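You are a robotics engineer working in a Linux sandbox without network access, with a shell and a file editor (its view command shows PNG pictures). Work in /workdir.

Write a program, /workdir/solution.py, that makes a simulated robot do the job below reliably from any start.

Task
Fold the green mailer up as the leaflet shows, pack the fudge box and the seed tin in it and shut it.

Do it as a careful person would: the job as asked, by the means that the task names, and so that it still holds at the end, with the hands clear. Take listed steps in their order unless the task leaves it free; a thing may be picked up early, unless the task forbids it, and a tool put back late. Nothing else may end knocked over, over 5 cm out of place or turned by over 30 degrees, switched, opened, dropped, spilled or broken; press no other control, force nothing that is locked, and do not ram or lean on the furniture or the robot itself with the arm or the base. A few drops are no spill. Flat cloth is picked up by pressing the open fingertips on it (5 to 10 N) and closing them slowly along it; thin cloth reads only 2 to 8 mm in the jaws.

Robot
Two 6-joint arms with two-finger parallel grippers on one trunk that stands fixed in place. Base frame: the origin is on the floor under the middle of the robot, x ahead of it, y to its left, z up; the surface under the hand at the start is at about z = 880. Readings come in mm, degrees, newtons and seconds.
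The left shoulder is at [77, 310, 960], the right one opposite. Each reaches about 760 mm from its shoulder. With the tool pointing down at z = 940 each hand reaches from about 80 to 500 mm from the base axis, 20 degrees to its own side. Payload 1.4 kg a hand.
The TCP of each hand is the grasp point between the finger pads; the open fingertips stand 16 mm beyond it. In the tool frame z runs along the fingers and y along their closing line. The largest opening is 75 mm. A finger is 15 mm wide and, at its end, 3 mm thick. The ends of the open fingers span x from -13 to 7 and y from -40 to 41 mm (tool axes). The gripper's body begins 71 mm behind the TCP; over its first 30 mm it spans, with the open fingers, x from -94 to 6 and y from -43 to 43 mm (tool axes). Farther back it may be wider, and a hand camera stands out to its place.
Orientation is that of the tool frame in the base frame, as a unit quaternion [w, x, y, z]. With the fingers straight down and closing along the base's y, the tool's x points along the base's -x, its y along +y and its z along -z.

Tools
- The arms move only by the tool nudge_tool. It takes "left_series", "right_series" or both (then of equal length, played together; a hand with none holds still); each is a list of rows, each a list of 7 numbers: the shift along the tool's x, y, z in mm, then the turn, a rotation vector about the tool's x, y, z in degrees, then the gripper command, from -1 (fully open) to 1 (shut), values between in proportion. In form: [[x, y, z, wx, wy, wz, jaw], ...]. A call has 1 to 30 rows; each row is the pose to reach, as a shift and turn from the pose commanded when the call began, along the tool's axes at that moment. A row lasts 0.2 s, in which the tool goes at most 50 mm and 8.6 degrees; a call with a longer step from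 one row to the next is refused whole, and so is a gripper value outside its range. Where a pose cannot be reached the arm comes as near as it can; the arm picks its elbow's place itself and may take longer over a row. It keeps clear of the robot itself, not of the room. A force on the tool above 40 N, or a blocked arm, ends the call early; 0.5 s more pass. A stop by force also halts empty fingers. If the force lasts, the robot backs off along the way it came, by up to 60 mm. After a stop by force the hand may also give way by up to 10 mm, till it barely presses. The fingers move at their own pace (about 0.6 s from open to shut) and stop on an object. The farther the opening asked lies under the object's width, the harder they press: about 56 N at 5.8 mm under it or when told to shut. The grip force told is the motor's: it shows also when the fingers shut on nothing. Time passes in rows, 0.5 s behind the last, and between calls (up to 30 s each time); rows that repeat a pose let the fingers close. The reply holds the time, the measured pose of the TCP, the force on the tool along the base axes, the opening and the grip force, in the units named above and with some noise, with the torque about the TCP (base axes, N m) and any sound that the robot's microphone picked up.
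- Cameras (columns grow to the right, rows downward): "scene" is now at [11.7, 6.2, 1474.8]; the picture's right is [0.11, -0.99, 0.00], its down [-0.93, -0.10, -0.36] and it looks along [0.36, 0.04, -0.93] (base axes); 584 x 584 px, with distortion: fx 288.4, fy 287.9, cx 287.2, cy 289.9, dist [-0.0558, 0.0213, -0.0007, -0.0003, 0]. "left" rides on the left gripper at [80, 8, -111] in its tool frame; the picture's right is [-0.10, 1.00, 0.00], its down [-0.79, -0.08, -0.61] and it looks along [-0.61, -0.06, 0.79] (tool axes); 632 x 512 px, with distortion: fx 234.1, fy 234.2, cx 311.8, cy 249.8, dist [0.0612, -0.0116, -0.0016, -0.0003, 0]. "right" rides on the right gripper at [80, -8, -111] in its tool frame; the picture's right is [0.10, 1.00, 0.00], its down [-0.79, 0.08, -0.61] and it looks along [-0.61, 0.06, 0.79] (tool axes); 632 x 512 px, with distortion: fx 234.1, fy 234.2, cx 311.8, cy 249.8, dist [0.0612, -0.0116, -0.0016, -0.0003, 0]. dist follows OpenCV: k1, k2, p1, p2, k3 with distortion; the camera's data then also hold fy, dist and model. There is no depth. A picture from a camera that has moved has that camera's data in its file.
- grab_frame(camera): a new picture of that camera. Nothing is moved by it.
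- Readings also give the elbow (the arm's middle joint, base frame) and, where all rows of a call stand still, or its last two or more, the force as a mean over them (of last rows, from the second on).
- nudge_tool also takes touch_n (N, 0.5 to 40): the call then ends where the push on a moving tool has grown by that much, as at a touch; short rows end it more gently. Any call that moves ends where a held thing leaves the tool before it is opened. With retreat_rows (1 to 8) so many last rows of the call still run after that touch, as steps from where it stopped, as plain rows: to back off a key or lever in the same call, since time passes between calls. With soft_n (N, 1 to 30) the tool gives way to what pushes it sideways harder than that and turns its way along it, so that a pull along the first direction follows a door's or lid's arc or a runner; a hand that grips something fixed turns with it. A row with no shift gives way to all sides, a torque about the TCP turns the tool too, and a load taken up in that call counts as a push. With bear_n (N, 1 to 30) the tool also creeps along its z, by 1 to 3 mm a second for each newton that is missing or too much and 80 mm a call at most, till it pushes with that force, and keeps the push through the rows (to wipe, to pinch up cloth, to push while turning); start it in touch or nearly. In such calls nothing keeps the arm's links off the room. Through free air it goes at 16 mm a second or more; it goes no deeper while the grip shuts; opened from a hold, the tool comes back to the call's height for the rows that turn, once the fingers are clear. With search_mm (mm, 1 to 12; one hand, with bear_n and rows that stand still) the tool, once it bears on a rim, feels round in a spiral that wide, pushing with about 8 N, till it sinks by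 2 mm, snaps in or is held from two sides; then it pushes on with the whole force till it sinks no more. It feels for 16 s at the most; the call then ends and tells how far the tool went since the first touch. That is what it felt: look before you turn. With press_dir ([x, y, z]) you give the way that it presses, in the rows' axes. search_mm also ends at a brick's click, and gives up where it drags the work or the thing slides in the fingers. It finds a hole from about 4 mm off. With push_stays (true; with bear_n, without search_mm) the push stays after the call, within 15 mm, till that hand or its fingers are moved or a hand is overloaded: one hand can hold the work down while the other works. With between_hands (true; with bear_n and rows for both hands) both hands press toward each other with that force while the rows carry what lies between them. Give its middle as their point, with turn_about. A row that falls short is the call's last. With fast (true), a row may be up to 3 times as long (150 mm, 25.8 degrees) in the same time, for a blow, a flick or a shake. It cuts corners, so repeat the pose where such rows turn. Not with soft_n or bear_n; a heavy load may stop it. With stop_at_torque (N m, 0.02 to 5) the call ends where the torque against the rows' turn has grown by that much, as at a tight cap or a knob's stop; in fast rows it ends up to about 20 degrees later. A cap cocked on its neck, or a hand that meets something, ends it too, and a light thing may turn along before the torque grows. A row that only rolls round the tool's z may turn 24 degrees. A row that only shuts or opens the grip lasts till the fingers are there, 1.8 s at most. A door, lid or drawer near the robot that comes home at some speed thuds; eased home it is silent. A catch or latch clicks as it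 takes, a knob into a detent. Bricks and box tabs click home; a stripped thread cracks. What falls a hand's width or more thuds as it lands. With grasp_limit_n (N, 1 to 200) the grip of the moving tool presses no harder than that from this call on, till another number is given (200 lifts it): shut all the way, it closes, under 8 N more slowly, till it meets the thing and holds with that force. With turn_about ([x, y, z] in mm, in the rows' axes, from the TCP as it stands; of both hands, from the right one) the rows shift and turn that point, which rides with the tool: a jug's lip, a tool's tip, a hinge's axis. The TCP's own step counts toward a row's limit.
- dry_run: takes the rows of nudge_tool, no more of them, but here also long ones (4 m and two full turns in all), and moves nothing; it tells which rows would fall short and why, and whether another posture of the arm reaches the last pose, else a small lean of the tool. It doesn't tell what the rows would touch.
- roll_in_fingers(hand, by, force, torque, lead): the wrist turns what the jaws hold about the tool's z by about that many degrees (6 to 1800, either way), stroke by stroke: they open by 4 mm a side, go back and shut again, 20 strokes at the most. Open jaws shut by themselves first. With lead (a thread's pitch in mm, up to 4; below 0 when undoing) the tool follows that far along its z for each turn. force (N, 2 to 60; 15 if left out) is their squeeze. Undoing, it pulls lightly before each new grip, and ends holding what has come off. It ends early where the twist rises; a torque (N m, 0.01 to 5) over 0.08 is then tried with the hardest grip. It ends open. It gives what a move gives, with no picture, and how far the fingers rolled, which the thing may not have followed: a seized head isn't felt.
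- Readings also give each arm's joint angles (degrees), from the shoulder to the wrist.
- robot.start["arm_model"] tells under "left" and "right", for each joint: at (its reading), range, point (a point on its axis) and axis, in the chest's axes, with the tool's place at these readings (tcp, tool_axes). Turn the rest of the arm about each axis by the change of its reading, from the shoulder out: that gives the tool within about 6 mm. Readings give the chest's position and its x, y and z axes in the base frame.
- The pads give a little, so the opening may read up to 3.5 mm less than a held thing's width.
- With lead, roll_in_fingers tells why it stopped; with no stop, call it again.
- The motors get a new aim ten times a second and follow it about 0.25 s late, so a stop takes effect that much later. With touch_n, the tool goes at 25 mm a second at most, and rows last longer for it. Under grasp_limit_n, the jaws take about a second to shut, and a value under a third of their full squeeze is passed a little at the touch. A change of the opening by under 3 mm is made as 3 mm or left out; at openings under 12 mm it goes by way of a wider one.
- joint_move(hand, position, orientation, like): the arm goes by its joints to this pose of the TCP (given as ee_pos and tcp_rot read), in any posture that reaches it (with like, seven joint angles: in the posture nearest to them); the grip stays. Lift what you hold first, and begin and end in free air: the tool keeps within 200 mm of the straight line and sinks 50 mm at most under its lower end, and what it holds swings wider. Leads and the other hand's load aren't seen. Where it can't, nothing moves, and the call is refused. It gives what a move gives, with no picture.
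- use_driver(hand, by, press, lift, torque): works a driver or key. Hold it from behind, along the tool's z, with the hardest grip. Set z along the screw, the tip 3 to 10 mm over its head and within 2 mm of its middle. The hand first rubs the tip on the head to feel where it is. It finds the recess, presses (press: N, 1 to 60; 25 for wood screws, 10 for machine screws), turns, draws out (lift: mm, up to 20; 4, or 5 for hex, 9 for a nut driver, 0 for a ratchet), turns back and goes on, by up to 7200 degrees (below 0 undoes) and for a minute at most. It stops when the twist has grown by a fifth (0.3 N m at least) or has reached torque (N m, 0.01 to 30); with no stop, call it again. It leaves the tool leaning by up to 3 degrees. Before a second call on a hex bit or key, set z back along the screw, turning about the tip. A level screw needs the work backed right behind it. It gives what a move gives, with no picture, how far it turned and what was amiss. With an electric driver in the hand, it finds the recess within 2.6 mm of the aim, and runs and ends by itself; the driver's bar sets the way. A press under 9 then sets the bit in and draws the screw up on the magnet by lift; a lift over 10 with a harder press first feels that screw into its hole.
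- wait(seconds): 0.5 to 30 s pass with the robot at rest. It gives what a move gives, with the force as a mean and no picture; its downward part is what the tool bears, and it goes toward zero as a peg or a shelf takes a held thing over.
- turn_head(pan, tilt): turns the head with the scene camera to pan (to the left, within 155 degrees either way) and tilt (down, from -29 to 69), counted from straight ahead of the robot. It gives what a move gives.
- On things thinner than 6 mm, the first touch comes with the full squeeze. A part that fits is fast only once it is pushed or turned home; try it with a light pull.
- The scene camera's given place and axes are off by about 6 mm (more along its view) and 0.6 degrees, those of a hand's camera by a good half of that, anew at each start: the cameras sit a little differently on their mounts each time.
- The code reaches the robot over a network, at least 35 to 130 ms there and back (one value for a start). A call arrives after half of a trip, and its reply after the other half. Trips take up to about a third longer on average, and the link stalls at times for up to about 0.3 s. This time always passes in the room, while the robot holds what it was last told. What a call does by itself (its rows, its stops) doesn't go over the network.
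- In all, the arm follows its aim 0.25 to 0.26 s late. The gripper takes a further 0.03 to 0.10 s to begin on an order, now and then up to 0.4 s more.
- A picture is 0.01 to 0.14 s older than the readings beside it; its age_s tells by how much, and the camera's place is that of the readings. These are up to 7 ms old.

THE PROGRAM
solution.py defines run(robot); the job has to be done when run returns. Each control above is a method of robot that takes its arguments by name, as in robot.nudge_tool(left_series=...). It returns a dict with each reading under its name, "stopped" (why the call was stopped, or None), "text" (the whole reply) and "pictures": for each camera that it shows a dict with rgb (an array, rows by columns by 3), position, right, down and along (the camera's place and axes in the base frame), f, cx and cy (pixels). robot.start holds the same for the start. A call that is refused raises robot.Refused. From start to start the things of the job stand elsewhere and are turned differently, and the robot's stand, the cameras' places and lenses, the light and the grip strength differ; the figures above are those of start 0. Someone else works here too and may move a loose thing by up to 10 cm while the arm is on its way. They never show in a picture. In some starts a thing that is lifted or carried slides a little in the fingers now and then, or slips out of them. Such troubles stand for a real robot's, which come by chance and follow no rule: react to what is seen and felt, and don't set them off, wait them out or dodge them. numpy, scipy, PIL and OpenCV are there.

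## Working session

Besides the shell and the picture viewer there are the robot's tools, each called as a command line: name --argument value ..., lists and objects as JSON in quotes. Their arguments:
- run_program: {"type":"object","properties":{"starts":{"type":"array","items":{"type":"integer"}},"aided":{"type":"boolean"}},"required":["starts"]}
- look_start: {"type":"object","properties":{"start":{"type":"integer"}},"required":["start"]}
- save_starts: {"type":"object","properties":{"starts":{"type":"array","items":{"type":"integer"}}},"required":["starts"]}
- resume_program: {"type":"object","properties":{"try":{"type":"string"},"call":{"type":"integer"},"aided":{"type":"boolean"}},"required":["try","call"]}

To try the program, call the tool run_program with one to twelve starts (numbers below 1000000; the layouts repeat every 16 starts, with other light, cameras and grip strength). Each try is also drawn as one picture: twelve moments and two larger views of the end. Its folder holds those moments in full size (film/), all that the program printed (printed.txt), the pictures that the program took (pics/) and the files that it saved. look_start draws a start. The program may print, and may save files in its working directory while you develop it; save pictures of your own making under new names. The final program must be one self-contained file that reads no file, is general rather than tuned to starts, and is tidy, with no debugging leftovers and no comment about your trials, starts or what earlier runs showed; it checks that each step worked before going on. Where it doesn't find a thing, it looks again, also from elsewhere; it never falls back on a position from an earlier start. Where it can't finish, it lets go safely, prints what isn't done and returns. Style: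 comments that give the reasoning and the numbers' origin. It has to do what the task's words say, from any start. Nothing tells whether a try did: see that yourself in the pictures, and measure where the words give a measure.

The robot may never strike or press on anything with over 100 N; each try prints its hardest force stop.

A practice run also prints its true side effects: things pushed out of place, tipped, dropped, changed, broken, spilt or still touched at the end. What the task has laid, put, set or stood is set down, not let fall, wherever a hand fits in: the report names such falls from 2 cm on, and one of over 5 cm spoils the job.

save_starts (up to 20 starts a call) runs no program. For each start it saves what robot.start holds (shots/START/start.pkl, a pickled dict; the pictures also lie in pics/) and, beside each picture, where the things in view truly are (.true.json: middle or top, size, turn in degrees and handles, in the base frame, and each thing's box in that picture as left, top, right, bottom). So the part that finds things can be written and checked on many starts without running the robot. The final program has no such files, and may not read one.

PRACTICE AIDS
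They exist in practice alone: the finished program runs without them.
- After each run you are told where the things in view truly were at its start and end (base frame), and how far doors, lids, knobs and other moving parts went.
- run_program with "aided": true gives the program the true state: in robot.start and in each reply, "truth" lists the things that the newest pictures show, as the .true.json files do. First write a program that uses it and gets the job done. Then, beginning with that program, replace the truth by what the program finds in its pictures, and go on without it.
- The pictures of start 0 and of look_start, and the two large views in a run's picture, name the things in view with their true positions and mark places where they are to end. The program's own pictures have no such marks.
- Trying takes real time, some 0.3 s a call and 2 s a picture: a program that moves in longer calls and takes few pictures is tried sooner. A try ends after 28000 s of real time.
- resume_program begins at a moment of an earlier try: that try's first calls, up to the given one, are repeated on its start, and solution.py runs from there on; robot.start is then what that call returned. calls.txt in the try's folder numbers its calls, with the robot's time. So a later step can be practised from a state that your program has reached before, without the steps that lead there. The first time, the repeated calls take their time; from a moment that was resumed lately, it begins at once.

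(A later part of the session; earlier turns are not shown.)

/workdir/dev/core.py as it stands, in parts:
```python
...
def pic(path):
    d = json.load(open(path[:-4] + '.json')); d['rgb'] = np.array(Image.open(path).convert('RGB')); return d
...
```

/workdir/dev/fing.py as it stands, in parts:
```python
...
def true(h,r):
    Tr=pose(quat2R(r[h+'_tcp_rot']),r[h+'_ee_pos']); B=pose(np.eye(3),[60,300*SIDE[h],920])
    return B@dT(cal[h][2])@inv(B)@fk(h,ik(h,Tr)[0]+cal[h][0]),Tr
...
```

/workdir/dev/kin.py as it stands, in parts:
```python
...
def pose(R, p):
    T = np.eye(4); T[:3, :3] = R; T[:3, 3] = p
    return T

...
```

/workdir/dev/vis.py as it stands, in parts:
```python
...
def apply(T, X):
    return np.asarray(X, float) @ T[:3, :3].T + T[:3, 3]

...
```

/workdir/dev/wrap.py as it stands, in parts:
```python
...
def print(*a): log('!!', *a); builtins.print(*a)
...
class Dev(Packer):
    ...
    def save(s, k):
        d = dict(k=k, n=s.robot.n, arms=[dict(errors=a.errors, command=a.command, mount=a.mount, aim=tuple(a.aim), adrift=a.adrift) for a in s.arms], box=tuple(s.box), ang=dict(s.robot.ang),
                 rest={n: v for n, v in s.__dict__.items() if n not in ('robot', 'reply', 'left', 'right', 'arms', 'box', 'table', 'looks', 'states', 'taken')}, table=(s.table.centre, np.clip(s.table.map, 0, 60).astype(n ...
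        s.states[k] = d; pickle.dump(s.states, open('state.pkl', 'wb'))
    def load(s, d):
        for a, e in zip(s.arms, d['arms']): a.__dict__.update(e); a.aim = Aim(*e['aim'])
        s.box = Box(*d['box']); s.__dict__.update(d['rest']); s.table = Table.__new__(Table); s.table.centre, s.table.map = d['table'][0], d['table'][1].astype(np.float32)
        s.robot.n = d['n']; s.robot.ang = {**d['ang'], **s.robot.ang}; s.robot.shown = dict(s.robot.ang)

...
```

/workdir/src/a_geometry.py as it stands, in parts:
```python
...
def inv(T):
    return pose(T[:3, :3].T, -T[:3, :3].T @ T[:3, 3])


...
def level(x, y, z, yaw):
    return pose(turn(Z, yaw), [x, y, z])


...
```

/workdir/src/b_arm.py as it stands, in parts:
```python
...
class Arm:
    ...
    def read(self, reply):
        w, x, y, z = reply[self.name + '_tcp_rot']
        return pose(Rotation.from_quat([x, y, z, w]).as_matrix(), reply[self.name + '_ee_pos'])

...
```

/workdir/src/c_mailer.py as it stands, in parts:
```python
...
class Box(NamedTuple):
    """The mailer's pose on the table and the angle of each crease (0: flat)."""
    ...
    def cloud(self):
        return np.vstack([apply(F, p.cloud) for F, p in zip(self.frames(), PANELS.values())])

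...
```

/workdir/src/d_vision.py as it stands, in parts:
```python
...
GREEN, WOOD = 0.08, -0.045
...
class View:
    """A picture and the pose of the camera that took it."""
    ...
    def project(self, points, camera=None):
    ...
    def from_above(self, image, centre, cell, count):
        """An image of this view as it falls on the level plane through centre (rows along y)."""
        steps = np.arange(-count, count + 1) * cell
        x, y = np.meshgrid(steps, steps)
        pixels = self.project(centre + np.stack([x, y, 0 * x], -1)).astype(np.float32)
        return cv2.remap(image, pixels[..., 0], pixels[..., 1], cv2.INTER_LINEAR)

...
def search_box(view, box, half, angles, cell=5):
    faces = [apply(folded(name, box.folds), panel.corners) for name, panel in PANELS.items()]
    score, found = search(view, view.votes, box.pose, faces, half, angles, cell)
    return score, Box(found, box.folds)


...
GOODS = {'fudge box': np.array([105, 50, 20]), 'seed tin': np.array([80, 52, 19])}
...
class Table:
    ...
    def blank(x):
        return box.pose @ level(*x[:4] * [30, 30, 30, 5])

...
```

```bash
cd /workdir/dev; ./lg 066_start23 170 | grep -v 'feel_table' | tail -30; cat fake.py
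```

```text
066_start23
"""Reach check: the job on a perfect kinematic robot.  fake.py [-v] starts..."""
exec(open('core.py').read())
import sys, traceback
from multiprocessing import Pool
LOUD = '-v' in sys.argv
def things(st):
    tr = json.load(open(glob.glob(f'/workdir/shots/{st}/pics/*scene.true.json')[0])); tr = tr if isinstance(tr, list) else tr['things']; return {t['name']: t for t in tr}
class Robot:
    class Refused(Exception): pass
    def __init__(s, st): s.start = start_of(st); s.t = 0
    def nudge_tool(s, fast=False, grasp_limit_n=None, **k):
        for name, rows in k.items():
            P = [np.eye(4)] + [from_six(np.array(r[:6])) for r in rows]
            worst = np.max([apart(A, B) for A, B in zip(P, P[1:])], 0) / (3 if fast else 1)
            if (worst > [50, 8.6]).any() or max(abs(r[6]) for r in rows) > 1: OUT.append(f'   ROW TOO LONG {caller()} {worst} {max(abs(r[6]) for r in rows)}')
        s.t += len(rows) * .2 + .6
        return dict(s.start, stopped=None, text='', left_width=5, right_width=5)
    def joint_move(s, **k): return dict(s.start)
def caller():
    f = sys._getframe(1); chain = []
    while f and f.f_code.co_name != 'one':
        if f.f_code.co_name not in ('play', 'move', 'step', '<lambda>', 'nudge_tool'): chain.append(f'{f.f_code.co_name}:{f.f_lineno}')
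        f = f.f_back
    return '<'.join(chain[:3])
class Fake(Packer):
    def look(s): s.seen = s.box.folds
    def view(s, arm=None): return None
    def lag(s, arm): s.nl = getattr(s, "nl", 0) + 1; return Z * 2.5 * (s.nl % 3 == 0)
    def width(s, arm): return 50 if arm.aim.gap == 0 and ('pack' in caller() or 'holds' in caller()) else max(arm.aim.gap, 2)
    def push_blank(s):
        look = s.look
        def moved():
            look()
            if 'approach' not in caller(): s.box = Box(level(*{310: (322, 140, 740, -72), 329: (337, 183, 740, -103)}[round(s.box.pose[0, 3])]), {})
        s.look = moved; super().push_blank(); del s.look
    def find(s, name): return s.goods[name]
    def play(s, rows, **o):
        n = max(map(len, rows.values())); res = []
        for k in range(n):
            st = {a: rows[a][min(k, len(rows[a]) - 1)] if a in rows else a.aim for a in s.arms}; B = {}; r = {}
            for a, aim in st.items(): q, m = a.angles_for(aim); (c,), rad = a.balls(q, aim.gap); B[a] = (c, rad); r[a.name[0] + 'joint'] = m; r[a.name[0] + 'table'] = (c[:, 2] - rad)[8:].min() - 740
            for a in rows: r[a.name[0] + 'plate'] = self_clearance(*B[a], (np.zeros((1, 3)), 0)).min()
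            r['arms'] = (np.linalg.norm(B[s.left][0][:, None] - B[s.right][0], axis=2) - B[s.left][1][:, None] - B[s.right][1]).min() - 38
            res.append({k: v for k, v in r.items() if k == 'arms' or k[0] in [a.name[0] for a in rows]})
        low = {k: round(min(r[k] for r in res)) for k in res[0]}; low = {k: v for k, v in low.items() if v < LIMIT}
        if low: OUT.append(f'   {caller()} {low}')
        return super().play(rows, **o)
    def free_way(s, *a, **k):
        way = super().free_way(*a, **k); OUT[-1] += f'   site{len(way)} {way[-1][:2, 3]} {yaw_of(way[-1]):.0f}'; return way
LIMIT = 8 if LOUD else 2
def one(st):
    global OUT, find_good
    OUT = [f'#### {st}']; T = things(st); p = Fake(Robot(st)); m = T['green mailer']; t0 = time.time()
    p.goods = {n: level(*T[n]['centre'], T[n]['yaw']) for n in GOODS}; find_good = lambda v, n, near, half: p.goods[n]
    blank = Box(level(*m['centre'][:2], 740, m['yaw']), {})
    v = View(start_of(st)['pictures']['scene'])
    v.pose = blank.pose @ inv(search_box(v, blank, 40, np.arange(-4, 5), 3)[1].pose) @ v.pose
    p.table = Table(v, blank)
    fs = glob.glob(f'/workdir/runs/*_start{st}/state.pkl'); tb = [d[0]['table'] for d in (pickle.load(open(f, 'rb')) for f in sorted(fs) if f > '/workdir/runs/048') if 0 in d]
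    if tb: p.table.centre, p.table.map = tb[-1][0], tb[-1][1].astype(np.float32)
    else: p.table.map[:] = 50
    if st in (3, 8) and not tb: p.table.map[:, p.table.COUNT + int((662 - blank.pose[0, 3]) / 4):] = 0
    try:
        for a in p.arms: p.park(a)
        p.box = blank
        if '-c' in sys.argv:
            for a in p.arms:
                for aim in p.viewpoints(a): p.travel(a, aim)
                p.park(a)
        for what, action, done in p.steps():
            action()
            for a in p.arms: p.watch(a)
            if LOUD: OUT.append(f'  {what} t={p.robot.t:.0f}')
    except Exception as e: OUT.append(f'   FAILED {e!r} {[f"{f.name}:{f.lineno}" for f in traceback.extract_tb(e.__traceback__)][1:]}')
    OUT[0] += f'  t={p.robot.t:.0f} cpu={time.time() - t0:.0f}'
    return '\n'.join(OUT)
if __name__ == '__main__':
    with Pool(os.cpu_count()) as pool:
        for o in pool.imap(one, [int(a) for a in sys.argv[1:] if a[0] != '-']): print(o)cut: 066_start23/log.txt: No such file or directory
```

```bash
cd /workdir/dev; cat lg sm; grep -v 'feel_table' ../runs/066_start23/log.txt | cut -c1-200 | tail -36
```

```text
#!/bin/bash
d=${1:-$(ls -d /workdir/runs/* | tail -1)}; echo $d; cut -c1-${2:-230} $d/log.txt
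#!/bin/bash
# summary of the logs of a run number
for d in /workdir/runs/$1_*; do echo "#### $(basename $d)"; grep -E '^==|^!!|>>|FAILED|REFUSED|look [0-9]+ step' $d/log.txt | grep -v 'heard: click' | sed -E 's/ from call / @/; s/look [0-9]+ step //; s/ [0-9]+s$//; s/; the commanded pose is now the measured one//; s/ (L|R)(F|B)E=8[0-9]\/(89|90)//g' | cut -c1-${2:-170}; done
   look 84 step moved[ 1.8  0.1 -0. ] err[-0.5 -1.   0.1] TILT=0/0 BA=29/28 LI=-1/0 LW=13/14 9s
== 2 raise the back wall from call 84 t=128
[85 132] travel:844<approach r[178 -32 81] d[0 0 -1] F[0 2 0] w0.0
[86 134] travel:844<approach l[-164 216 118] d[1 0 0] F[2 -5 1] w75.0
   look 89 approach moved[-0.1 -0.8 -0. ] err[-0.7 -1.8  0.1] 8s
!! raise the back wall: the left hand cannot reach
[90 137] raise_back:1226<counted r[187 -35 0] d[-9 3 5] F[1 0 27] w0.0
[91 138]  l[-163 217 118] d[1 -1 0] F[1 -2 2] w75.0 r[178 -32 5] d[0 0 0] F[0 2 0] w0.0 M[351 130 742]-76
[92 140] release:858 l[-212 192 145] d[1 -1 3] F[-2 3 -3] w75.0
[93 142] release:858 r[206 -32 59] d[2 0 2] F[0 2 -2] w38.0 M[351 129 742]-76
[94 144] travel:844<watch l[-195 10 168] d[1 -1 1] F[0 2 -1] w75.0
[95 146] travel:844<watch r[201 -20 173] d[0 0 1] F[0 3 0] w75.0
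   look 98 step moved[ 0.2  1.2 -0. ] err[-0.8 -1.6  0.1] BA=27/27 LI=-1/-0 LW=13/14 10s
[99 150] travel:844<approach r[178 -32 82] d[0 0 -2] F[0 -4 1] w0.0
[100 152] travel:844<approach l[-166 218 110] d[2 0 2] F[1 -2 0] w75.0
   look 103 approach moved[-0.5 -0.9 -0. ] err[-1.3 -2.4  0.1] 7s
!! raise the back wall: the left hand cannot reach
[104 154] raise_back:1226<counted r[187 -34 0] d[-9 2 5] F[2 0 26] w0.0
[105 156]  l[-165 219 110] d[2 0 2] F[1 -1 0] w75.0 r[178 -34 5] d[0 2 0] F[1 -4 1] w0.0 M[351 130 742]-76
[106 157] release:858 l[-212 194 140] d[2 -1 2] F[0 0 -2] w75.0
[107 159] release:858 r[206 -33 60] d[2 1 1] F[-1 2 -3] w38.0 M[351 128 742]-76
[108 162] travel:844<watch l[-194 10 169] d[0 -2 0] F[-1 3 -1] w75.0
[109 164] travel:844<watch r[200 -19 172] d[0 0 3] F[0 4 -1] w75.0
   look 112 step moved[1.6 0.6 0.1] err[-0.7 -1.6  0.2] BA=27/27 LI=-1/-0 LW=13/14 8s
[113 168] travel:844<approach r[178 -31 81] d[0 -1 -1] F[1 -4 0] w0.0
[114 170] travel:844<approach l[-164 218 112] d[0 1 -1] F[1 -2 1] w75.0
   look 117 approach moved[-0.2 -0.9 -0. ] err[-0.9 -2.5  0.2] 7s
!! raise the back wall: the left hand cannot reach
[118 172] raise_back:1226<counted r[186 -36 0] d[-8 4 5] F[0 1 25] w0.0
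[119 173]  l[-164 219 112] d[0 1 -1] F[1 -2 1] w75.0 r[179 -34 5] d[-1 2 0] F[1 -3 1] w0.0 M[351 129 742]-76
[120 175] release:858 l[-211 194 140] d[0 0 2] F[0 0 -1] w75.0
[121 177] release:858 r[206 -32 61] d[2 0 1] F[-1 -1 -2] w38.0 M[351 127 742]-76
[122 179] travel:844<watch l[-195 11 169] d[1 -1 0] F[-2 2 -2] w75.0
[123 181] travel:844<watch r[201 -20 174] d[0 1 1] F[0 3 0] w75.0
   look 126 step moved[1.8 0.9 0.3] err[-0.1 -1.3  0.5] BA=27/27 LI=-0/-0 LW=13/14 9s
FAILED RuntimeError: no more goes ['step:1716', 'step:923', 'counted:1714']
```

```bash
cd /workdir/dev; ls ../runs/066_start23 ../runs/066_start23/film; grep -n 'hold_front\|slide\|==' ../runs/066_start23/log.txt | cut -c1-200; cat core.py; cat > /tmp/t.py <<'E'
exec(open('core.py').read())
S=pickle.load(open('/workdir/runs/066_start23/state.pkl','rb'))
d=S[2]; c,m=d['table']; box=Box(*d['box'])
im=np.dstack([np.clip(m*4,0,255)]*3).astype(np.uint8)
im[m==0]=(120,0,0)
im=cv2.resize(im,None,fx=3,fy=3,interpolation=cv2.INTER_NEAREST)
def px(p): return (((p-c)[:,:2]/4+180)*3+1).astype(int)
for p in px(box.cloud()): cv2.circle(im,tuple(map(int,p)),1,(0,255,0),-1)
for p in px(Box(level(360,130,740,-90),{}).cloud()): cv2.circle(im,tuple(map(int,p)),1,(0,0,255),-1)
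im=im.transpose(1,0,2)[::-1,::-1]
Image.fromarray(np.ascontiguousarray(im[150:800,150:950])).save('/tmp/v.png')
E
python3 /tmp/t.py
```

```text
../runs/066_start23:
calls.txt
film
film.png
log.txt
looks.pkl
pics
printed.txt
solution.py
state.pkl

../runs/066_start23/film:
00_0s.png
01_10s.png
02_31s.png
03_51s.png
04_67s.png
05_86s.png
06_99s.png
07_119s.png
08_135s.png
09_152s.png
10_170s.png
11_181s.png
18:== 0 raise the front wall from call 28 t=38
49:== 1 lift the lid from call 62 t=95
52:[67 102] pinch:1002<hold_front r[53 -74 40] d[0 2 0] F[-1 1 1] w2.2 M[339 150 746]-75/4
53:[68 103] hold_front:1083<slide r[74 -67 31] d[1 -1 1] F[-4 4 0] w2.2 M[350 132 742]-76 FR=88
54:[69 104] hold_front:1085<slide r[76 -68 30] d[-1 0 0] F[-1 -1 6] w2.2 M[350 131 742]-76
55:[70 106] release:858<slide r[104 -71 86] d[-1 0 2] F[-1 1 -1] w38.2 M[350 131 747]-76/5 FR=83
66:== 2 raise the back wall from call 84 t=128
import glob, json, pickle, time, os
from PIL import Image
for f in sorted(glob.glob('/workdir/src/[a-z]_*.py')): exec(compile(open(f).read(), f, 'exec'))
np.set_printoptions(precision=1, suppress=True, linewidth=220)
def pic(path):
    d = json.load(open(path[:-4] + '.json')); d['rgb'] = np.array(Image.open(path).convert('RGB')); return d
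def start_of(st): return pickle.load(open(f'/workdir/shots/{st}/start.pkl', 'rb'))
NAMES = {'front wall': 'front', 'back wall': 'back', 'lid': 'lid', 'tuck flap': 'flap'}
for w in ('left', 'right'):
    NAMES.update({f'{w} {k}': f'{w} {k}' for k in ('front ear', 'back ear', 'outer wall', 'wall top', 'inner wall')}); NAMES[f'{w} lid wing'] = f'{w} wing'
def overlay(view, box, path=None):
    im = cv2.resize(view.rgb.astype(np.uint8), None, fx=2, fy=2, interpolation=cv2.INTER_CUBIC)
    for F, p in zip(box.frames(), PANELS.values()):
        cv2.polylines(im, [np.round((view.project(apply(F, p.rim)) * 2 + .5) * 8).astype(np.int32)], True, (255, 255, 255), 1, cv2.LINE_AA, 3)
    for q in view.outline(box, 3)[2]: cv2.circle(im, tuple(np.round(q * 2 + .5).astype(int).tolist()), 2, (255, 0, 255), -1)
    if path: Image.fromarray(im).save(path)
    return im
```

View /tmp/v.png

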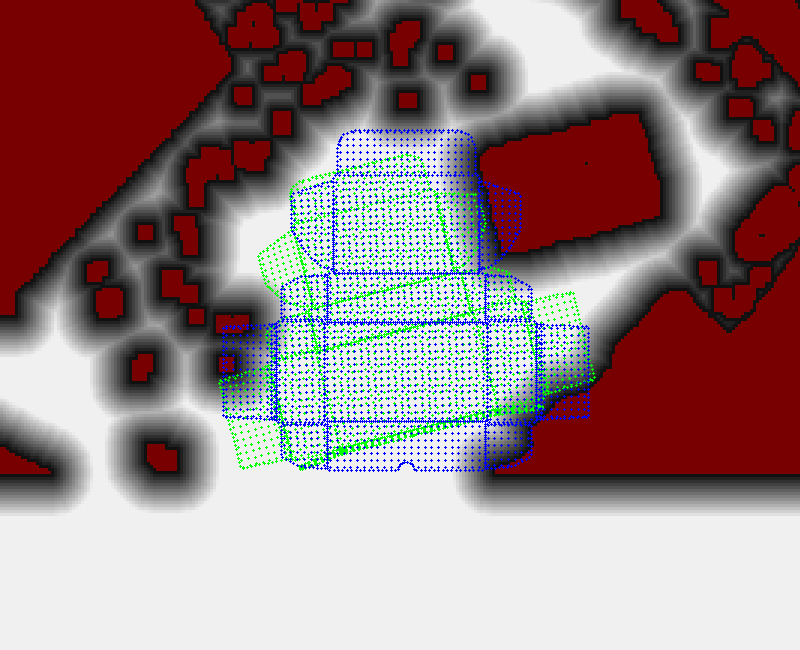

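View /workdir/runs/066_start23/film/07_119s.png

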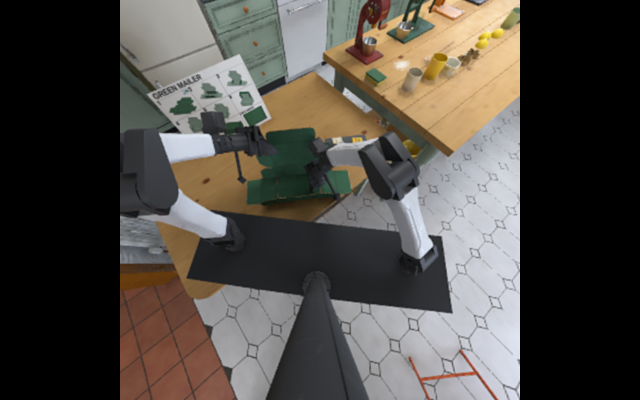

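```bash
cd /workdir/dev; ls ../runs/066_start23/pics | head -40; cat > /tmp/t.py <<'E'
exec(open('core.py').read())
f=sorted(glob.glob('/workdir/runs/066_start23/pics/*scene.png'))[2]
v=View(pic(f))
m=np.zeros_like(v.rgb); m[...,2]=v.goods['fudge box']*255; m[...,0]=v.goods['seed tin']*255; m[...,1]=v.wood*120
im=np.hstack([v.rgb,m]).astype(np.uint8)
Image.fromarray(im).resize((1752,876)).save('/tmp/v.png')
E
python3 /tmp/t.py
```

```text
000_left.json
000_left.png
000_right.json
000_right.png
000_scene.json
000_scene.png
006_scene.json
006_scene.png
008_left.json
008_left.png
010_left.json
010_left.png
013_left.json
013_left.png
015_left.json
015_left.png
018_left.json
018_left.png
022_right.json
022_right.png
024_right.json
024_right.png
026_right.json
026_right.png
029_right.json
029_right.png
031_right.json
031_right.png
034_scene.json
034_scene.png
038_scene.json
038_scene.png
039_left.json
039_left.png
040_right.json
040_right.png
074_scene.json
074_scene.png
075_left.json
075_left.png
```

View /tmp/v.png

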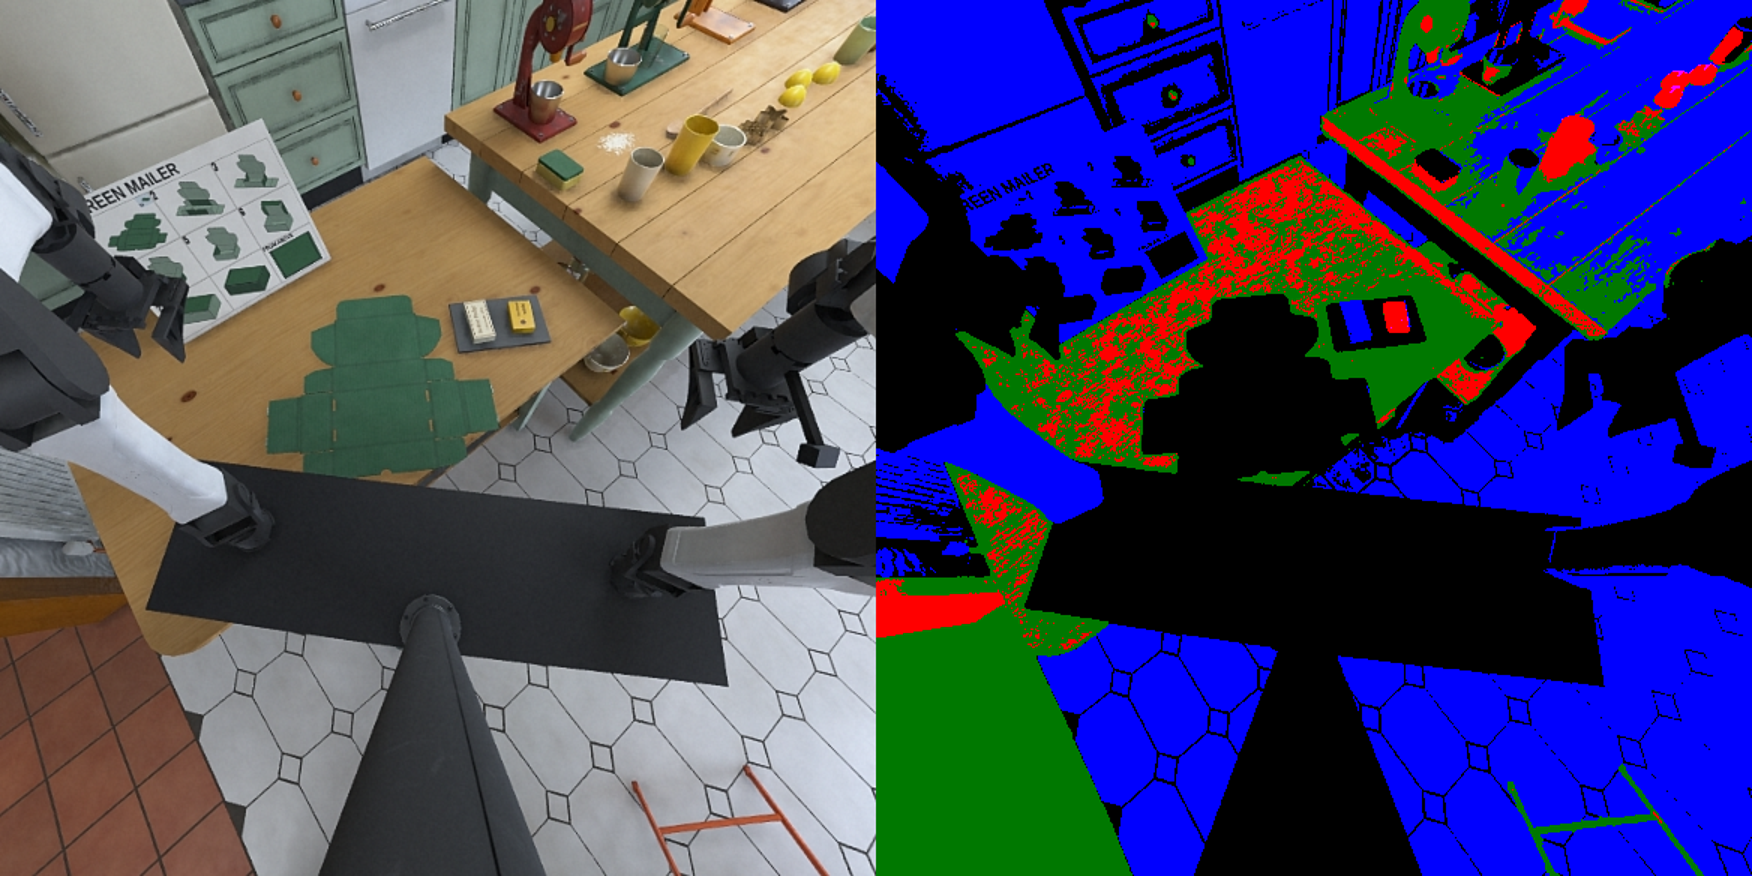

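```bash
cd /workdir/dev; export OMP_NUM_THREADS=1 OPENBLAS_NUM_THREADS=1; cat > p4.py <<'E'
exec(open('core.py').read())
np.set_printoptions(precision=2)
C=pickle.load(open('gcases.pkl','rb'))
for st in range(0,32):
    fs=glob.glob(f'/workdir/shots/{st}/pics/*scene.png')
    if not fs: continue
    tr=json.load(open(fs[0][:-4]+'.true.json')); tr=tr if isinstance(tr,list) else tr['things']; T={t['name']:t for t in tr}
    v=View(pic(fs[0])); m=T['green mailer']; blank=Box(level(*m['centre'][:2],740,m['yaw']),{})
    P=blank.pose@inv(search_box(v,blank,40,np.arange(-4,5),3)[1].pose)@v.pose
    for n in GOODS:
        if n in T: C.append((f'shot{st}',fs[0],P,level(*T[n]['centre'],T[n]['yaw']),n))
pickle.dump(C,open('gcases2.pkl','wb'))
for lab,f,P,T,name in sorted(C,key=lambda c:(c[4],c[0])):
    v=View(pic(f)); v.pose=P; spot=np.array([*T[:2,3],740]) if 'hand' in lab else np.array([400,130,740.])
    a=v.from_above(v.rgb,spot,8,30).reshape(-1,3); g=v.from_above(v.green,spot,8,30).ravel(); w=np.median(a[g<WOOD],0); r=cv2.blur(v.rgb,(2,2))/w; wood=a[g<WOOD]/w
    def sample(size,z,ring=False):
        g=np.array([(x,y,z) for x in np.linspace(-1,1,15) for y in np.linspace(-1,1,9) if not ring or abs(y)==1])*[*size,1]
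        p=v.project(apply(T,g)); return np.array([map_coordinates(r[...,c],p.T[::-1],order=1) for c in range(3)]).T
    top=sample(GOODS[name][:2]*.42,10); ring=sample([35,42],-10,True)
    print(f'{name[:4]} {lab:8} top R{np.percentile(top[:,0],[15,50])} B/R{np.percentile(top[:,2]/top[:,0],[15,50,85])} ring R{np.percentile(ring[:,0],[50])} B/R{np.percentile(ring[:,2]/ring[:,0],[50])} wood B/R {np.percentile(wood[:,2]/wood[:,0],[5,15,90])}')
E
python3 p4.py | tr -s ' '
```

```text
fudg hand16 top R[0.94 1.07] B/R[1.61 1.73 1.83] ring R[0.47] B/R[2.2] wood B/R [0.49 0.94 1.06]
fudg hand17 top R[1.09 1.25] B/R[1.65 1.74 1.8 ] ring R[0.54] B/R[2.11] wood B/R [0.9 0.94 1.11]
fudg hand18 top R[0.95 1.11] B/R[1.6 1.8 1.87] ring R[0.53] B/R[2.19] wood B/R [0.53 0.97 1.08]
fudg hand22 top R[1.1 1.2] B/R[1.93 2.14 2.21] ring R[0.59] B/R[2.12] wood B/R [0.82 0.95 1.13]
fudg hand26 top R[1.01 1.19] B/R[1.63 1.73 1.85] ring R[0.51] B/R[2.11] wood B/R [0.87 0.95 1.06]
fudg hand27 top R[1.01 1.16] B/R[1.68 1.8 1.88] ring R[0.51] B/R[2.28] wood B/R [0.31 0.96 1.06]
fudg hand29 top R[0.96 1.14] B/R[1.61 1.81 1.86] ring R[0.46] B/R[2.23] wood B/R [0.35 0.94 1.11]
fudg hand30 top R[1.07 1.22] B/R[1.71 1.83 1.86] ring R[0.43] B/R[2.21] wood B/R [0.6 0.94 1.11]
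fudg hand31 top R[0.87 1.06] B/R[1.51 1.77 1.84] ring R[0.52] B/R[2.23] wood B/R [0.61 0.94 1.41]
fudg in16 top R[0.99 1.12] B/R[1.69 1.75 1.78] ring R[0.27] B/R[1.65] wood B/R [0.89 0.96 1.05]
fudg in17 top R[0.96 1.12] B/R[1.7 1.75 1.78] ring R[0.27] B/R[2.55] wood B/R [0.93 0.95 1.06]
fudg in18 top R[0.95 1.06] B/R[1.7 1.79 1.84] ring R[0.2] B/R[1.84] wood B/R [0.9 0.95 1.08]
fudg in22 top R[0.95 1.08] B/R[1.69 1.75 1.79] ring R[0.26] B/R[2.46] wood B/R [0.93 0.96 1.1 ]
fudg in26 top R[0.99 1.07] B/R[1.73 1.81 1.85] ring R[0.22] B/R[1.74] wood B/R [0.86 0.95 1.1 ]
fudg in27 top R[0.89 1.07] B/R[1.72 1.79 1.83] ring R[0.23] B/R[2.66] wood B/R [0.93 0.96 1.05]
fudg in29 top R[1.01 1.15] B/R[1.73 1.78 1.81] ring R[0.24] B/R[1.93] wood B/R [0.93 0.97 1.1 ]
fudg in30 top R[0.94 1.05] B/R[1.67 1.73 1.77] ring R[0.24] B/R[2.54] wood B/R [0.93 0.96 1.11]
fudg in31 top R[0.91 1.04] B/R[1.74 1.81 1.84] ring R[0.22] B/R[2.68] wood B/R [0.94 0.97 1.08]
fudg scene16 top R[1.29 1.37] B/R[1.81 1.86 1.92] ring R[0.67] B/R[2.18] wood B/R [0.95 0.97 1.05]
fudg scene17 top R[1.38 1.48] B/R[1.75 1.79 1.82] ring R[0.6] B/R[2.25] wood B/R [0.94 0.96 1.08]
fudg scene18 top R[1.32 1.44] B/R[1.76 1.83 1.86] ring R[0.55] B/R[2.21] wood B/R [0.93 0.95 1.07]
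fudg scene22 top R[1.35 1.43] B/R[1.85 1.9 1.95] ring R[0.66] B/R[2.15] wood B/R [0.94 0.97 1.11]
fudg scene26 top R[1.3 1.43] B/R[1.8 1.85 1.89] ring R[0.58] B/R[2.26] wood B/R [0.92 0.96 1.08]
fudg scene27 top R[1.49 1.6 ] B/R[1.78 1.83 1.86] ring R[1.09] B/R[2.] wood B/R [0.94 0.96 1.06]
fudg scene29 top R[1.33 1.45] B/R[1.73 1.76 1.79] ring R[0.57] B/R[2.17] wood B/R [0.95 0.97 1.1 ]
fudg scene30 top R[1.34 1.47] B/R[1.74 1.77 1.8 ] ring R[0.58] B/R[2.09] wood B/R [0.93 0.96 1.1 ]
fudg scene31 top R[1.32 1.41] B/R[1.78 1.82 1.85] ring R[0.89] B/R[2.06] wood B/R [0.94 0.97 1.09]
fudg shot0 top R[1.18 1.35] B/R[1.77 1.82 1.87] ring R[0.55] B/R[2.27] wood B/R [0.96 0.98 1.1 ]
fudg shot1 top R[1.33 1.47] B/R[1.71 1.77 1.8 ] ring R[0.61] B/R[2.26] wood B/R [0.92 0.95 1.19]
fudg shot10 top R[1.31 1.47] B/R[1.63 1.69 1.71] ring R[0.6] B/R[2.11] wood B/R [0.91 0.93 1.3 ]
fudg shot11 top R[0.97 1.18] B/R[1.75 1.88 1.95] ring R[0.88] B/R[1.94] wood B/R [0.94 0.97 1.17]
fudg shot12 top R[1.25 1.36] B/R[1.76 1.82 1.85] ring R[0.7] B/R[2.12] wood B/R [0.96 0.97 1.09]
fudg shot13 top R[0.37 1. ] B/R[1.81 1.9 2.17] ring R[0.61] B/R[2.27] wood B/R [0.91 0.94 1.22]
fudg shot14 top R[1.24 1.3 ] B/R[1.83 1.87 1.91] ring R[0.53] B/R[2.19] wood B/R [0.95 0.98 1.16]
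fudg shot15 top R[1.2 1.31] B/R[1.74 1.8 1.83] ring R[0.75] B/R[2.05] wood B/R [0.94 0.97 1.23]
fudg shot2 top R[1.36 1.49] B/R[1.79 1.82 1.85] ring R[0.67] B/R[2.13] wood B/R [0.94 0.96 1.08]
fudg shot3 top R[1.3 1.44] B/R[1.76 1.82 1.84] ring R[0.59] B/R[2.28] wood B/R [0.92 0.95 1.12]
fudg shot4 top R[1.27 1.35] B/R[1.77 1.83 1.86] ring R[0.61] B/R[2.1] wood B/R [0.95 0.97 1.05]
fudg shot5 top R[1.02 1.14] B/R[1.75 1.79 1.84] ring R[0.38] B/R[2.18] wood B/R [0.94 0.96 1.09]
fudg shot6 top R[1.26 1.33] B/R[1.75 1.78 1.83] ring R[0.58] B/R[2.22] wood B/R [0.95 0.97 1.1 ]
fudg shot7 top R[1.35 1.48] B/R[1.56 1.62 1.66] ring R[0.61] B/R[1.9] wood B/R [0.79 0.88 1.47]
fudg shot8 top R[1.22 1.33] B/R[1.76 1.8 1.83] ring R[0.51] B/R[2.2] wood B/R [0.94 0.96 1.16]
fudg shot9 top R[1.28 1.36] B/R[1.69 1.73 1.76] ring R[0.58] B/R[2.12] wood B/R [0.71 0.83 1.14]
seed hand16 top R[0.82 1.01] B/R[0.33 0.53 0.79] ring R[0.45] B/R[2.1] wood B/R [0.64 0.95 1.05]
seed hand18 top R[0.89 1.15] B/R[0.41 0.51 0.63] ring R[0.52] B/R[2.16] wood B/R [0.79 0.97 1.06]
seed hand26 top R[1.05 1.26] B/R[0.29 0.35 0.42] ring R[0.58] B/R[2.11] wood B/R [0.43 0.88 1.08]
seed hand29 top R[0.98 1.23] B/R[0.07 0.12 0.19] ring R[0.53] B/R[2.21] wood B/R [0.34 0.94 1.1 ]
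seed in16 top R[1.01 1.16] B/R[0.07 0.15 0.29] ring R[0.33] B/R[1.86] wood B/R [0.89 0.96 1.05]
seed in18 top R[0.92 1.07] B/R[0.08 0.18 0.31] ring R[0.11] B/R[1.94] wood B/R [0.9 0.95 1.08]
seed in26 top R[0.93 1.1 ] B/R[0.06 0.16 0.31] ring R[0.12] B/R[2.01] wood B/R [0.86 0.95 1.1 ]
seed in29 top R[0.92 1.13] B/R[0.09 0.18 0.36] ring R[0.25] B/R[1.98] wood B/R [0.93 0.97 1.1 ]
seed scene16 top R[1.2 1.33] B/R[0.46 0.64 0.74] ring R[0.72] B/R[1.91] wood B/R [0.95 0.97 1.05]
seed scene17 top R[1.18 1.43] B/R[0.44 0.52 0.64] ring R[0.6] B/R[2.23] wood B/R [0.94 0.96 1.08]
seed scene18 top R[1.31 1.49] B/R[0.38 0.46 0.57] ring R[0.76] B/R[1.7] wood B/R [0.93 0.95 1.07]
seed scene22 top R[1.24 1.42] B/R[0.58 0.66 0.8 ] ring R[0.67] B/R[2.18] wood B/R [0.94 0.97 1.11]
seed scene26 top R[1.19 1.45] B/R[0.46 0.55 0.65] ring R[0.62] B/R[2.18] wood B/R [0.92 0.96 1.08]
seed scene27 top R[1.25 1.5 ] B/R[0.4 0.49 0.58] ring R[0.96] B/R[1.7] wood B/R [0.94 0.96 1.06]
seed scene29 top R[1.22 1.47] B/R[0.49 0.58 0.66] ring R[0.71] B/R[1.96] wood B/R [0.95 0.97 1.1 ]
seed scene30 top R[1.33 1.52] B/R[0.41 0.48 0.67] ring R[0.65] B/R[1.96] wood B/R [0.93 0.96 1.1 ]
seed scene31 top R[1.22 1.35] B/R[0.28 0.36 0.52] ring R[0.69] B/R[1.88] wood B/R [0.94 0.97 1.09]
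seed shot0 top R[1.05 1.29] B/R[0.27 0.36 0.65] ring R[0.59] B/R[2.2] wood B/R [0.96 0.98 1.1 ]
seed shot1 top R[1.16 1.43] B/R[0.41 0.48 0.9 ] ring R[0.6] B/R[2.23] wood B/R [0.92 0.95 1.19]
seed shot10 top R[1.17 1.46] B/R[0.4 0.48 0.65] ring R[0.62] B/R[2.04] wood B/R [0.91 0.93 1.3 ]
seed shot11 top R[0.9 1.12] B/R[0.28 0.41 0.51] ring R[0.88] B/R[1.46] wood B/R [0.94 0.97 1.17]
seed shot12 top R[1.12 1.29] B/R[0.36 0.47 0.59] ring R[0.62] B/R[1.75] wood B/R [0.96 0.97 1.09]
seed shot13 top R[1.24 1.6 ] B/R[0.53 0.61 0.91] ring R[0.67] B/R[2.23] wood B/R [0.91 0.94 1.22]
seed shot14 top R[1.08 1.29] B/R[0.51 0.59 0.87] ring R[0.59] B/R[2.14] wood B/R [0.95 0.98 1.16]
seed shot15 top R[1.1 1.27] B/R[0.22 0.32 0.44] ring R[0.69] B/R[1.66] wood B/R [0.94 0.97 1.23]
seed shot2 top R[1.29 1.49] B/R[0.44 0.53 0.74] ring R[0.87] B/R[1.72] wood B/R [0.94 0.96 1.08]
seed shot3 top R[1.14 1.41] B/R[0.26 0.37 0.58] ring R[0.59] B/R[2.22] wood B/R [0.92 0.95 1.12]
seed shot4 top R[1.21 1.34] B/R[0.49 0.6 0.68] ring R[0.64] B/R[2.06] wood B/R [0.95 0.97 1.05]
seed shot5 top R[0.97 1.16] B/R[0.45 0.56 0.79] ring R[0.48] B/R[2.21] wood B/R [0.94 0.96 1.09]
seed shot6 top R[1.1 1.32] B/R[0.65 0.72 0.84] ring R[0.6] B/R[2.19] wood B/R [0.95 0.97 1.1 ]
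seed shot7 top R[1.21 1.46] B/R[0.78 0.9 1.04] ring R[0.66] B/R[1.83] wood B/R [0.79 0.88 1.47]
seed shot8 top R[1.08 1.29] B/R[0.18 0.26 0.51] ring R[0.5] B/R[2.21] wood B/R [0.94 0.96 1.16]
seed shot9 top R[1.2 1.36] B/R[0.51 0.57 0.64] ring R[0.6] B/R[2.11] wood B/R [0.71 0.83 1.14]
```

```bash
cd /workdir/dev; export OMP_NUM_THREADS=1 OPENBLAS_NUM_THREADS=1; cat > /tmp/t.py <<'E'
exec(open('core.py').read())
tiles=[]
for st in range(16):
    v=View(pic(glob.glob(f'/workdir/shots/{st}/pics/*scene.png')[0]))
    im=v.rgb[20:360,40:480].astype(np.uint8).copy(); cv2.putText(im,str(st),(5,25),0,.9,(255,0,255),2); tiles.append(im)
Image.fromarray(np.vstack([np.hstack(tiles[i:i+4]) for i in range(0,16,4)])).save('/tmp/v.png')
E
python3 /tmp/t.py
```

```text
(no output)
```

View /tmp/v.png

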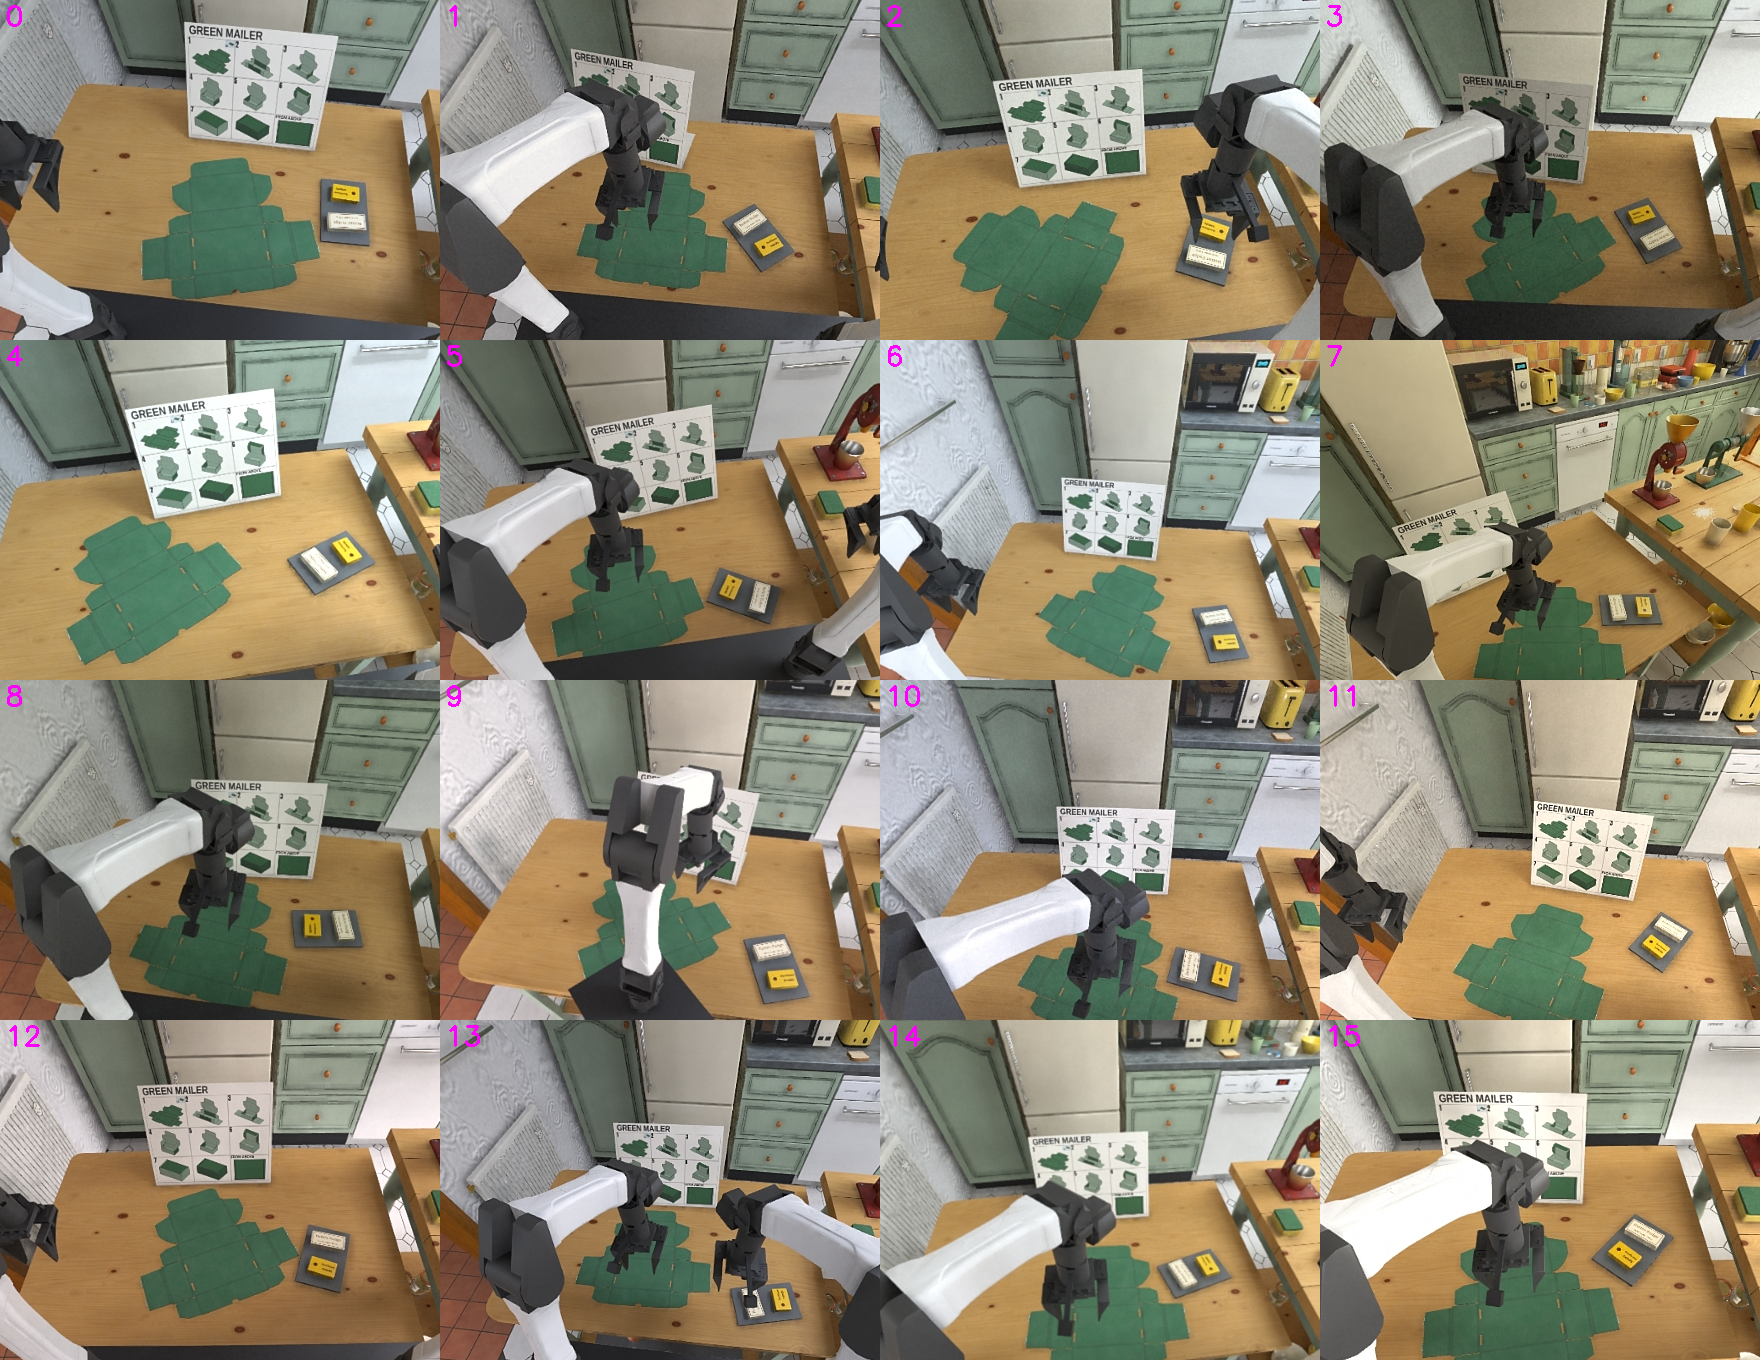

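```bash
cd /workdir/dev; export OMP_NUM_THREADS=1 OPENBLAS_NUM_THREADS=1; cat > p5.py <<'E'
exec(open('core.py').read())
np.set_printoptions(precision=2)
C=pickle.load(open('gcases2.pkl','rb'))
for lab,f,P,T,name in sorted(C,key=lambda c:(c[4],c[0])):
    if name!='seed tin': continue
    v=View(pic(f)); v.pose=P; spot=np.array([*T[:2,3],740]) if 'hand' in lab else np.array([400,130,740.])
    a=v.from_above(v.rgb,spot,8,30).reshape(-1,3); g=v.from_above(v.green,spot,8,30).ravel(); w=np.median(a[g<WOOD],0); r=cv2.blur(v.rgb,(2,2)); wood=a[g<WOOD]
    def sample(size,z,ring=False):
        g=np.array([(x,y,z) for x in np.linspace(-1,1,15) for y in np.linspace(-1,1,9) if not ring or abs(y)==1])*[*size,1]
        p=v.project(apply(T,g)); return np.array([map_coordinates(r[...,c],p.T[::-1],order=1) for c in range(3)]).T
    top=sample(GOODS[name][:2]*.42,10)
    f1=lambda c:(c[:,1]-c[:,2])/(w[1]-w[2]); f2=lambda c:(c[:,1]/w[1]-c[:,2]/w[2]); f3=lambda c:(c[:,1]/w[1])/(c[:,0]/w[0])
    print(f'{lab:8} {w.astype(int)}',*[f'| {np.percentile(f(top),[15,50])} wood {np.percentile(f(wood),[80,95])}' for f in (f1,f2,f3)])
E
python3 p5.py | tr -s ' '
```

```text
hand16 [188 153 95] | [1.17 1.77] wood [1.1 1.52] | [0.22 0.47] wood [0.02 0.32] | [1. 1.01] wood [1.01 1.03]
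hand18 [210 162 96] | [1.47 2.16] wood [1.03 1.1 ] | [0.38 0.66] wood [0.01 0.1 ] | [1.03 1.05] wood [1.01 1.05]
hand26 [200 162 98] | [2.23 2.66] wood [1.03 1.63] | [0.73 0.87] wood [0.02 0.48] | [1.03 1.06] wood [1.01 1.07]
hand29 [198 156 88] | [2.01 2.74] wood [1.03 1.56] | [0.8 1.13] wood [0.01 0.49] | [1. 1.03] wood [1.01 1.08]
in16 [174 141 87] | [2.36 2.75] wood [1.06 1.12] | [0.79 0.98] wood [0.02 0.04] | [1.01 1.03] wood [1.01 1.04]
in18 [120 90 51] | [1.92 2.31] wood [1.11 1.19] | [0.72 0.88] wood [0.02 0.06] | [1.01 1.05] wood [1.02 1.08]
in26 [150 116 67] | [2.02 2.43] wood [1.08 1.14] | [0.76 0.93] wood [0.02 0.06] | [1.01 1.05] wood [1.01 1.06]
in29 [150 116 69] | [2.07 2.62] wood [1.1 1.21] | [0.68 0.96] wood [0.02 0.04] | [1.02 1.05] wood [1.02 1.08]
scene16 [177 143 88] | [2.25 2.59] wood [1.06 1.11] | [0.51 0.67] wood [0.02 0.03] | [1.08 1.13] wood [1.01 1.03]
scene17 [151 117 70] | [2.22 2.61] wood [1.11 1.19] | [0.64 0.73] wood [0.03 0.05] | [1.03 1.05] wood [1.02 1.06]
scene18 [122 91 53] | [2.24 2.7 ] wood [1.1 1.17] | [0.68 0.86] wood [0.02 0.05] | [1.03 1.06] wood [1.02 1.06]
scene22 [173 130 72] | [1.93 2.26] wood [1.08 1.13] | [0.48 0.59] wood [0.01 0.03] | [1.06 1.1 ] wood [1.02 1.08]
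scene26 [150 117 68] | [2.06 2.52] wood [1.08 1.13] | [0.52 0.73] wood [0.02 0.04] | [1.05 1.07] wood [1.01 1.06]
scene27 [139 106 61] | [2.35 2.68] wood [1.12 1.19] | [0.71 0.82] wood [0.02 0.04] | [1.03 1.06] wood [1.02 1.06]
scene29 [151 117 71] | [1.99 2.62] wood [1.11 1.17] | [0.52 0.72] wood [0.02 0.04] | [1.04 1.06] wood [1.02 1.07]
scene30 [141 109 64] | [2.56 2.77] wood [1.15 1.22] | [0.67 0.86] wood [0.04 0.06] | [1.04 1.07] wood [1.03 1.1 ]
scene31 [142 112 67] | [2.49 2.66] wood [1.08 1.14] | [0.72 0.87] wood [0.02 0.03] | [1.02 1.05] wood [1.02 1.05]
shot0 [169 135 86] | [2.28 2.81] wood [1.04 1.08] | [0.55 0.89] wood [0.01 0.02] | [1.02 1.05] wood [1.01 1.05]
shot1 [145 112 70] | [1.9 2.73] wood [1.22 1.28] | [0.28 0.75] wood [0.03 0.05] | [1.03 1.06] wood [1.03 1.09]
shot10 [159 124 80] | [1.99 2.89] wood [1.15 1.22] | [0.36 0.78] wood [0.03 0.05] | [1.01 1.03] wood [1.03 1.11]
shot11 [208 160 93] | [1.58 2.24] wood [1.03 1.05] | [0.54 0.75] wood [0.01 0.03] | [1.02 1.1 ] wood [1.01 1.11]
shot12 [151 110 67] | [2.11 2.43] wood [1.1 1.13] | [0.6 0.7] wood [0.02 0.04] | [1.03 1.06] wood [1.01 1.08]
shot13 [139 106 68] | [1.99 2.98] wood [1.19 1.3 ] | [0.31 0.73] wood [0.03 0.05] | [1.05 1.08] wood [1.04 1.1 ]
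shot14 [181 141 83] | [1.79 2.24] wood [1.01 1.04] | [0.32 0.62] wood [0. 0.02] | [1.06 1.09] wood [1.01 1.06]
shot15 [180 136 79] | [2.06 2.47] wood [1.05 1.08] | [0.75 0.84] wood [0.02 0.03] | [1.02 1.05] wood [1.02 1.12]
shot2 [158 123 75] | [2.48 2.84] wood [1.16 1.23] | [0.54 0.82] wood [0.03 0.04] | [1.05 1.09] wood [1.03 1.07]
shot3 [129 98 55] | [2.16 2.57] wood [1.09 1.14] | [0.67 0.92] wood [0.02 0.04] | [1.01 1.04] wood [1.01 1.07]
shot4 [186 154 97] | [2.3 2.78] wood [1.08 1.11] | [0.58 0.74] wood [0.01 0.03] | [1.09 1.15] wood [1.01 1.03]
shot5 [161 125 76] | [1.64 1.89] wood [1.07 1.1 ] | [0.34 0.52] wood [0.02 0.03] | [1. 1.04] wood [1.01 1.07]
shot6 [178 145 94] | [1.86 2.28] wood [1.07 1.1 ] | [0.35 0.45] wood [0.02 0.04] | [1.06 1.09] wood [1.01 1.06]
shot7 [140 114 65] | [1.58 1.77] wood [1.14 1.18] | [0.04 0.22] wood [0.06 0.1 ] | [1.02 1.05] wood [1.05 1.11]
shot8 [139 110 64] | [2.24 2.55] wood [1.05 1.09] | [0.69 0.91] wood [0.02 0.03] | [1. 1.04] wood [1.01 1.07]
shot9 [170 132 85] | [2.2 2.55] wood [1.08 1.16] | [0.52 0.61] wood [0.04 0.09] | [1.03 1.05] wood [1.02 1.08]
```

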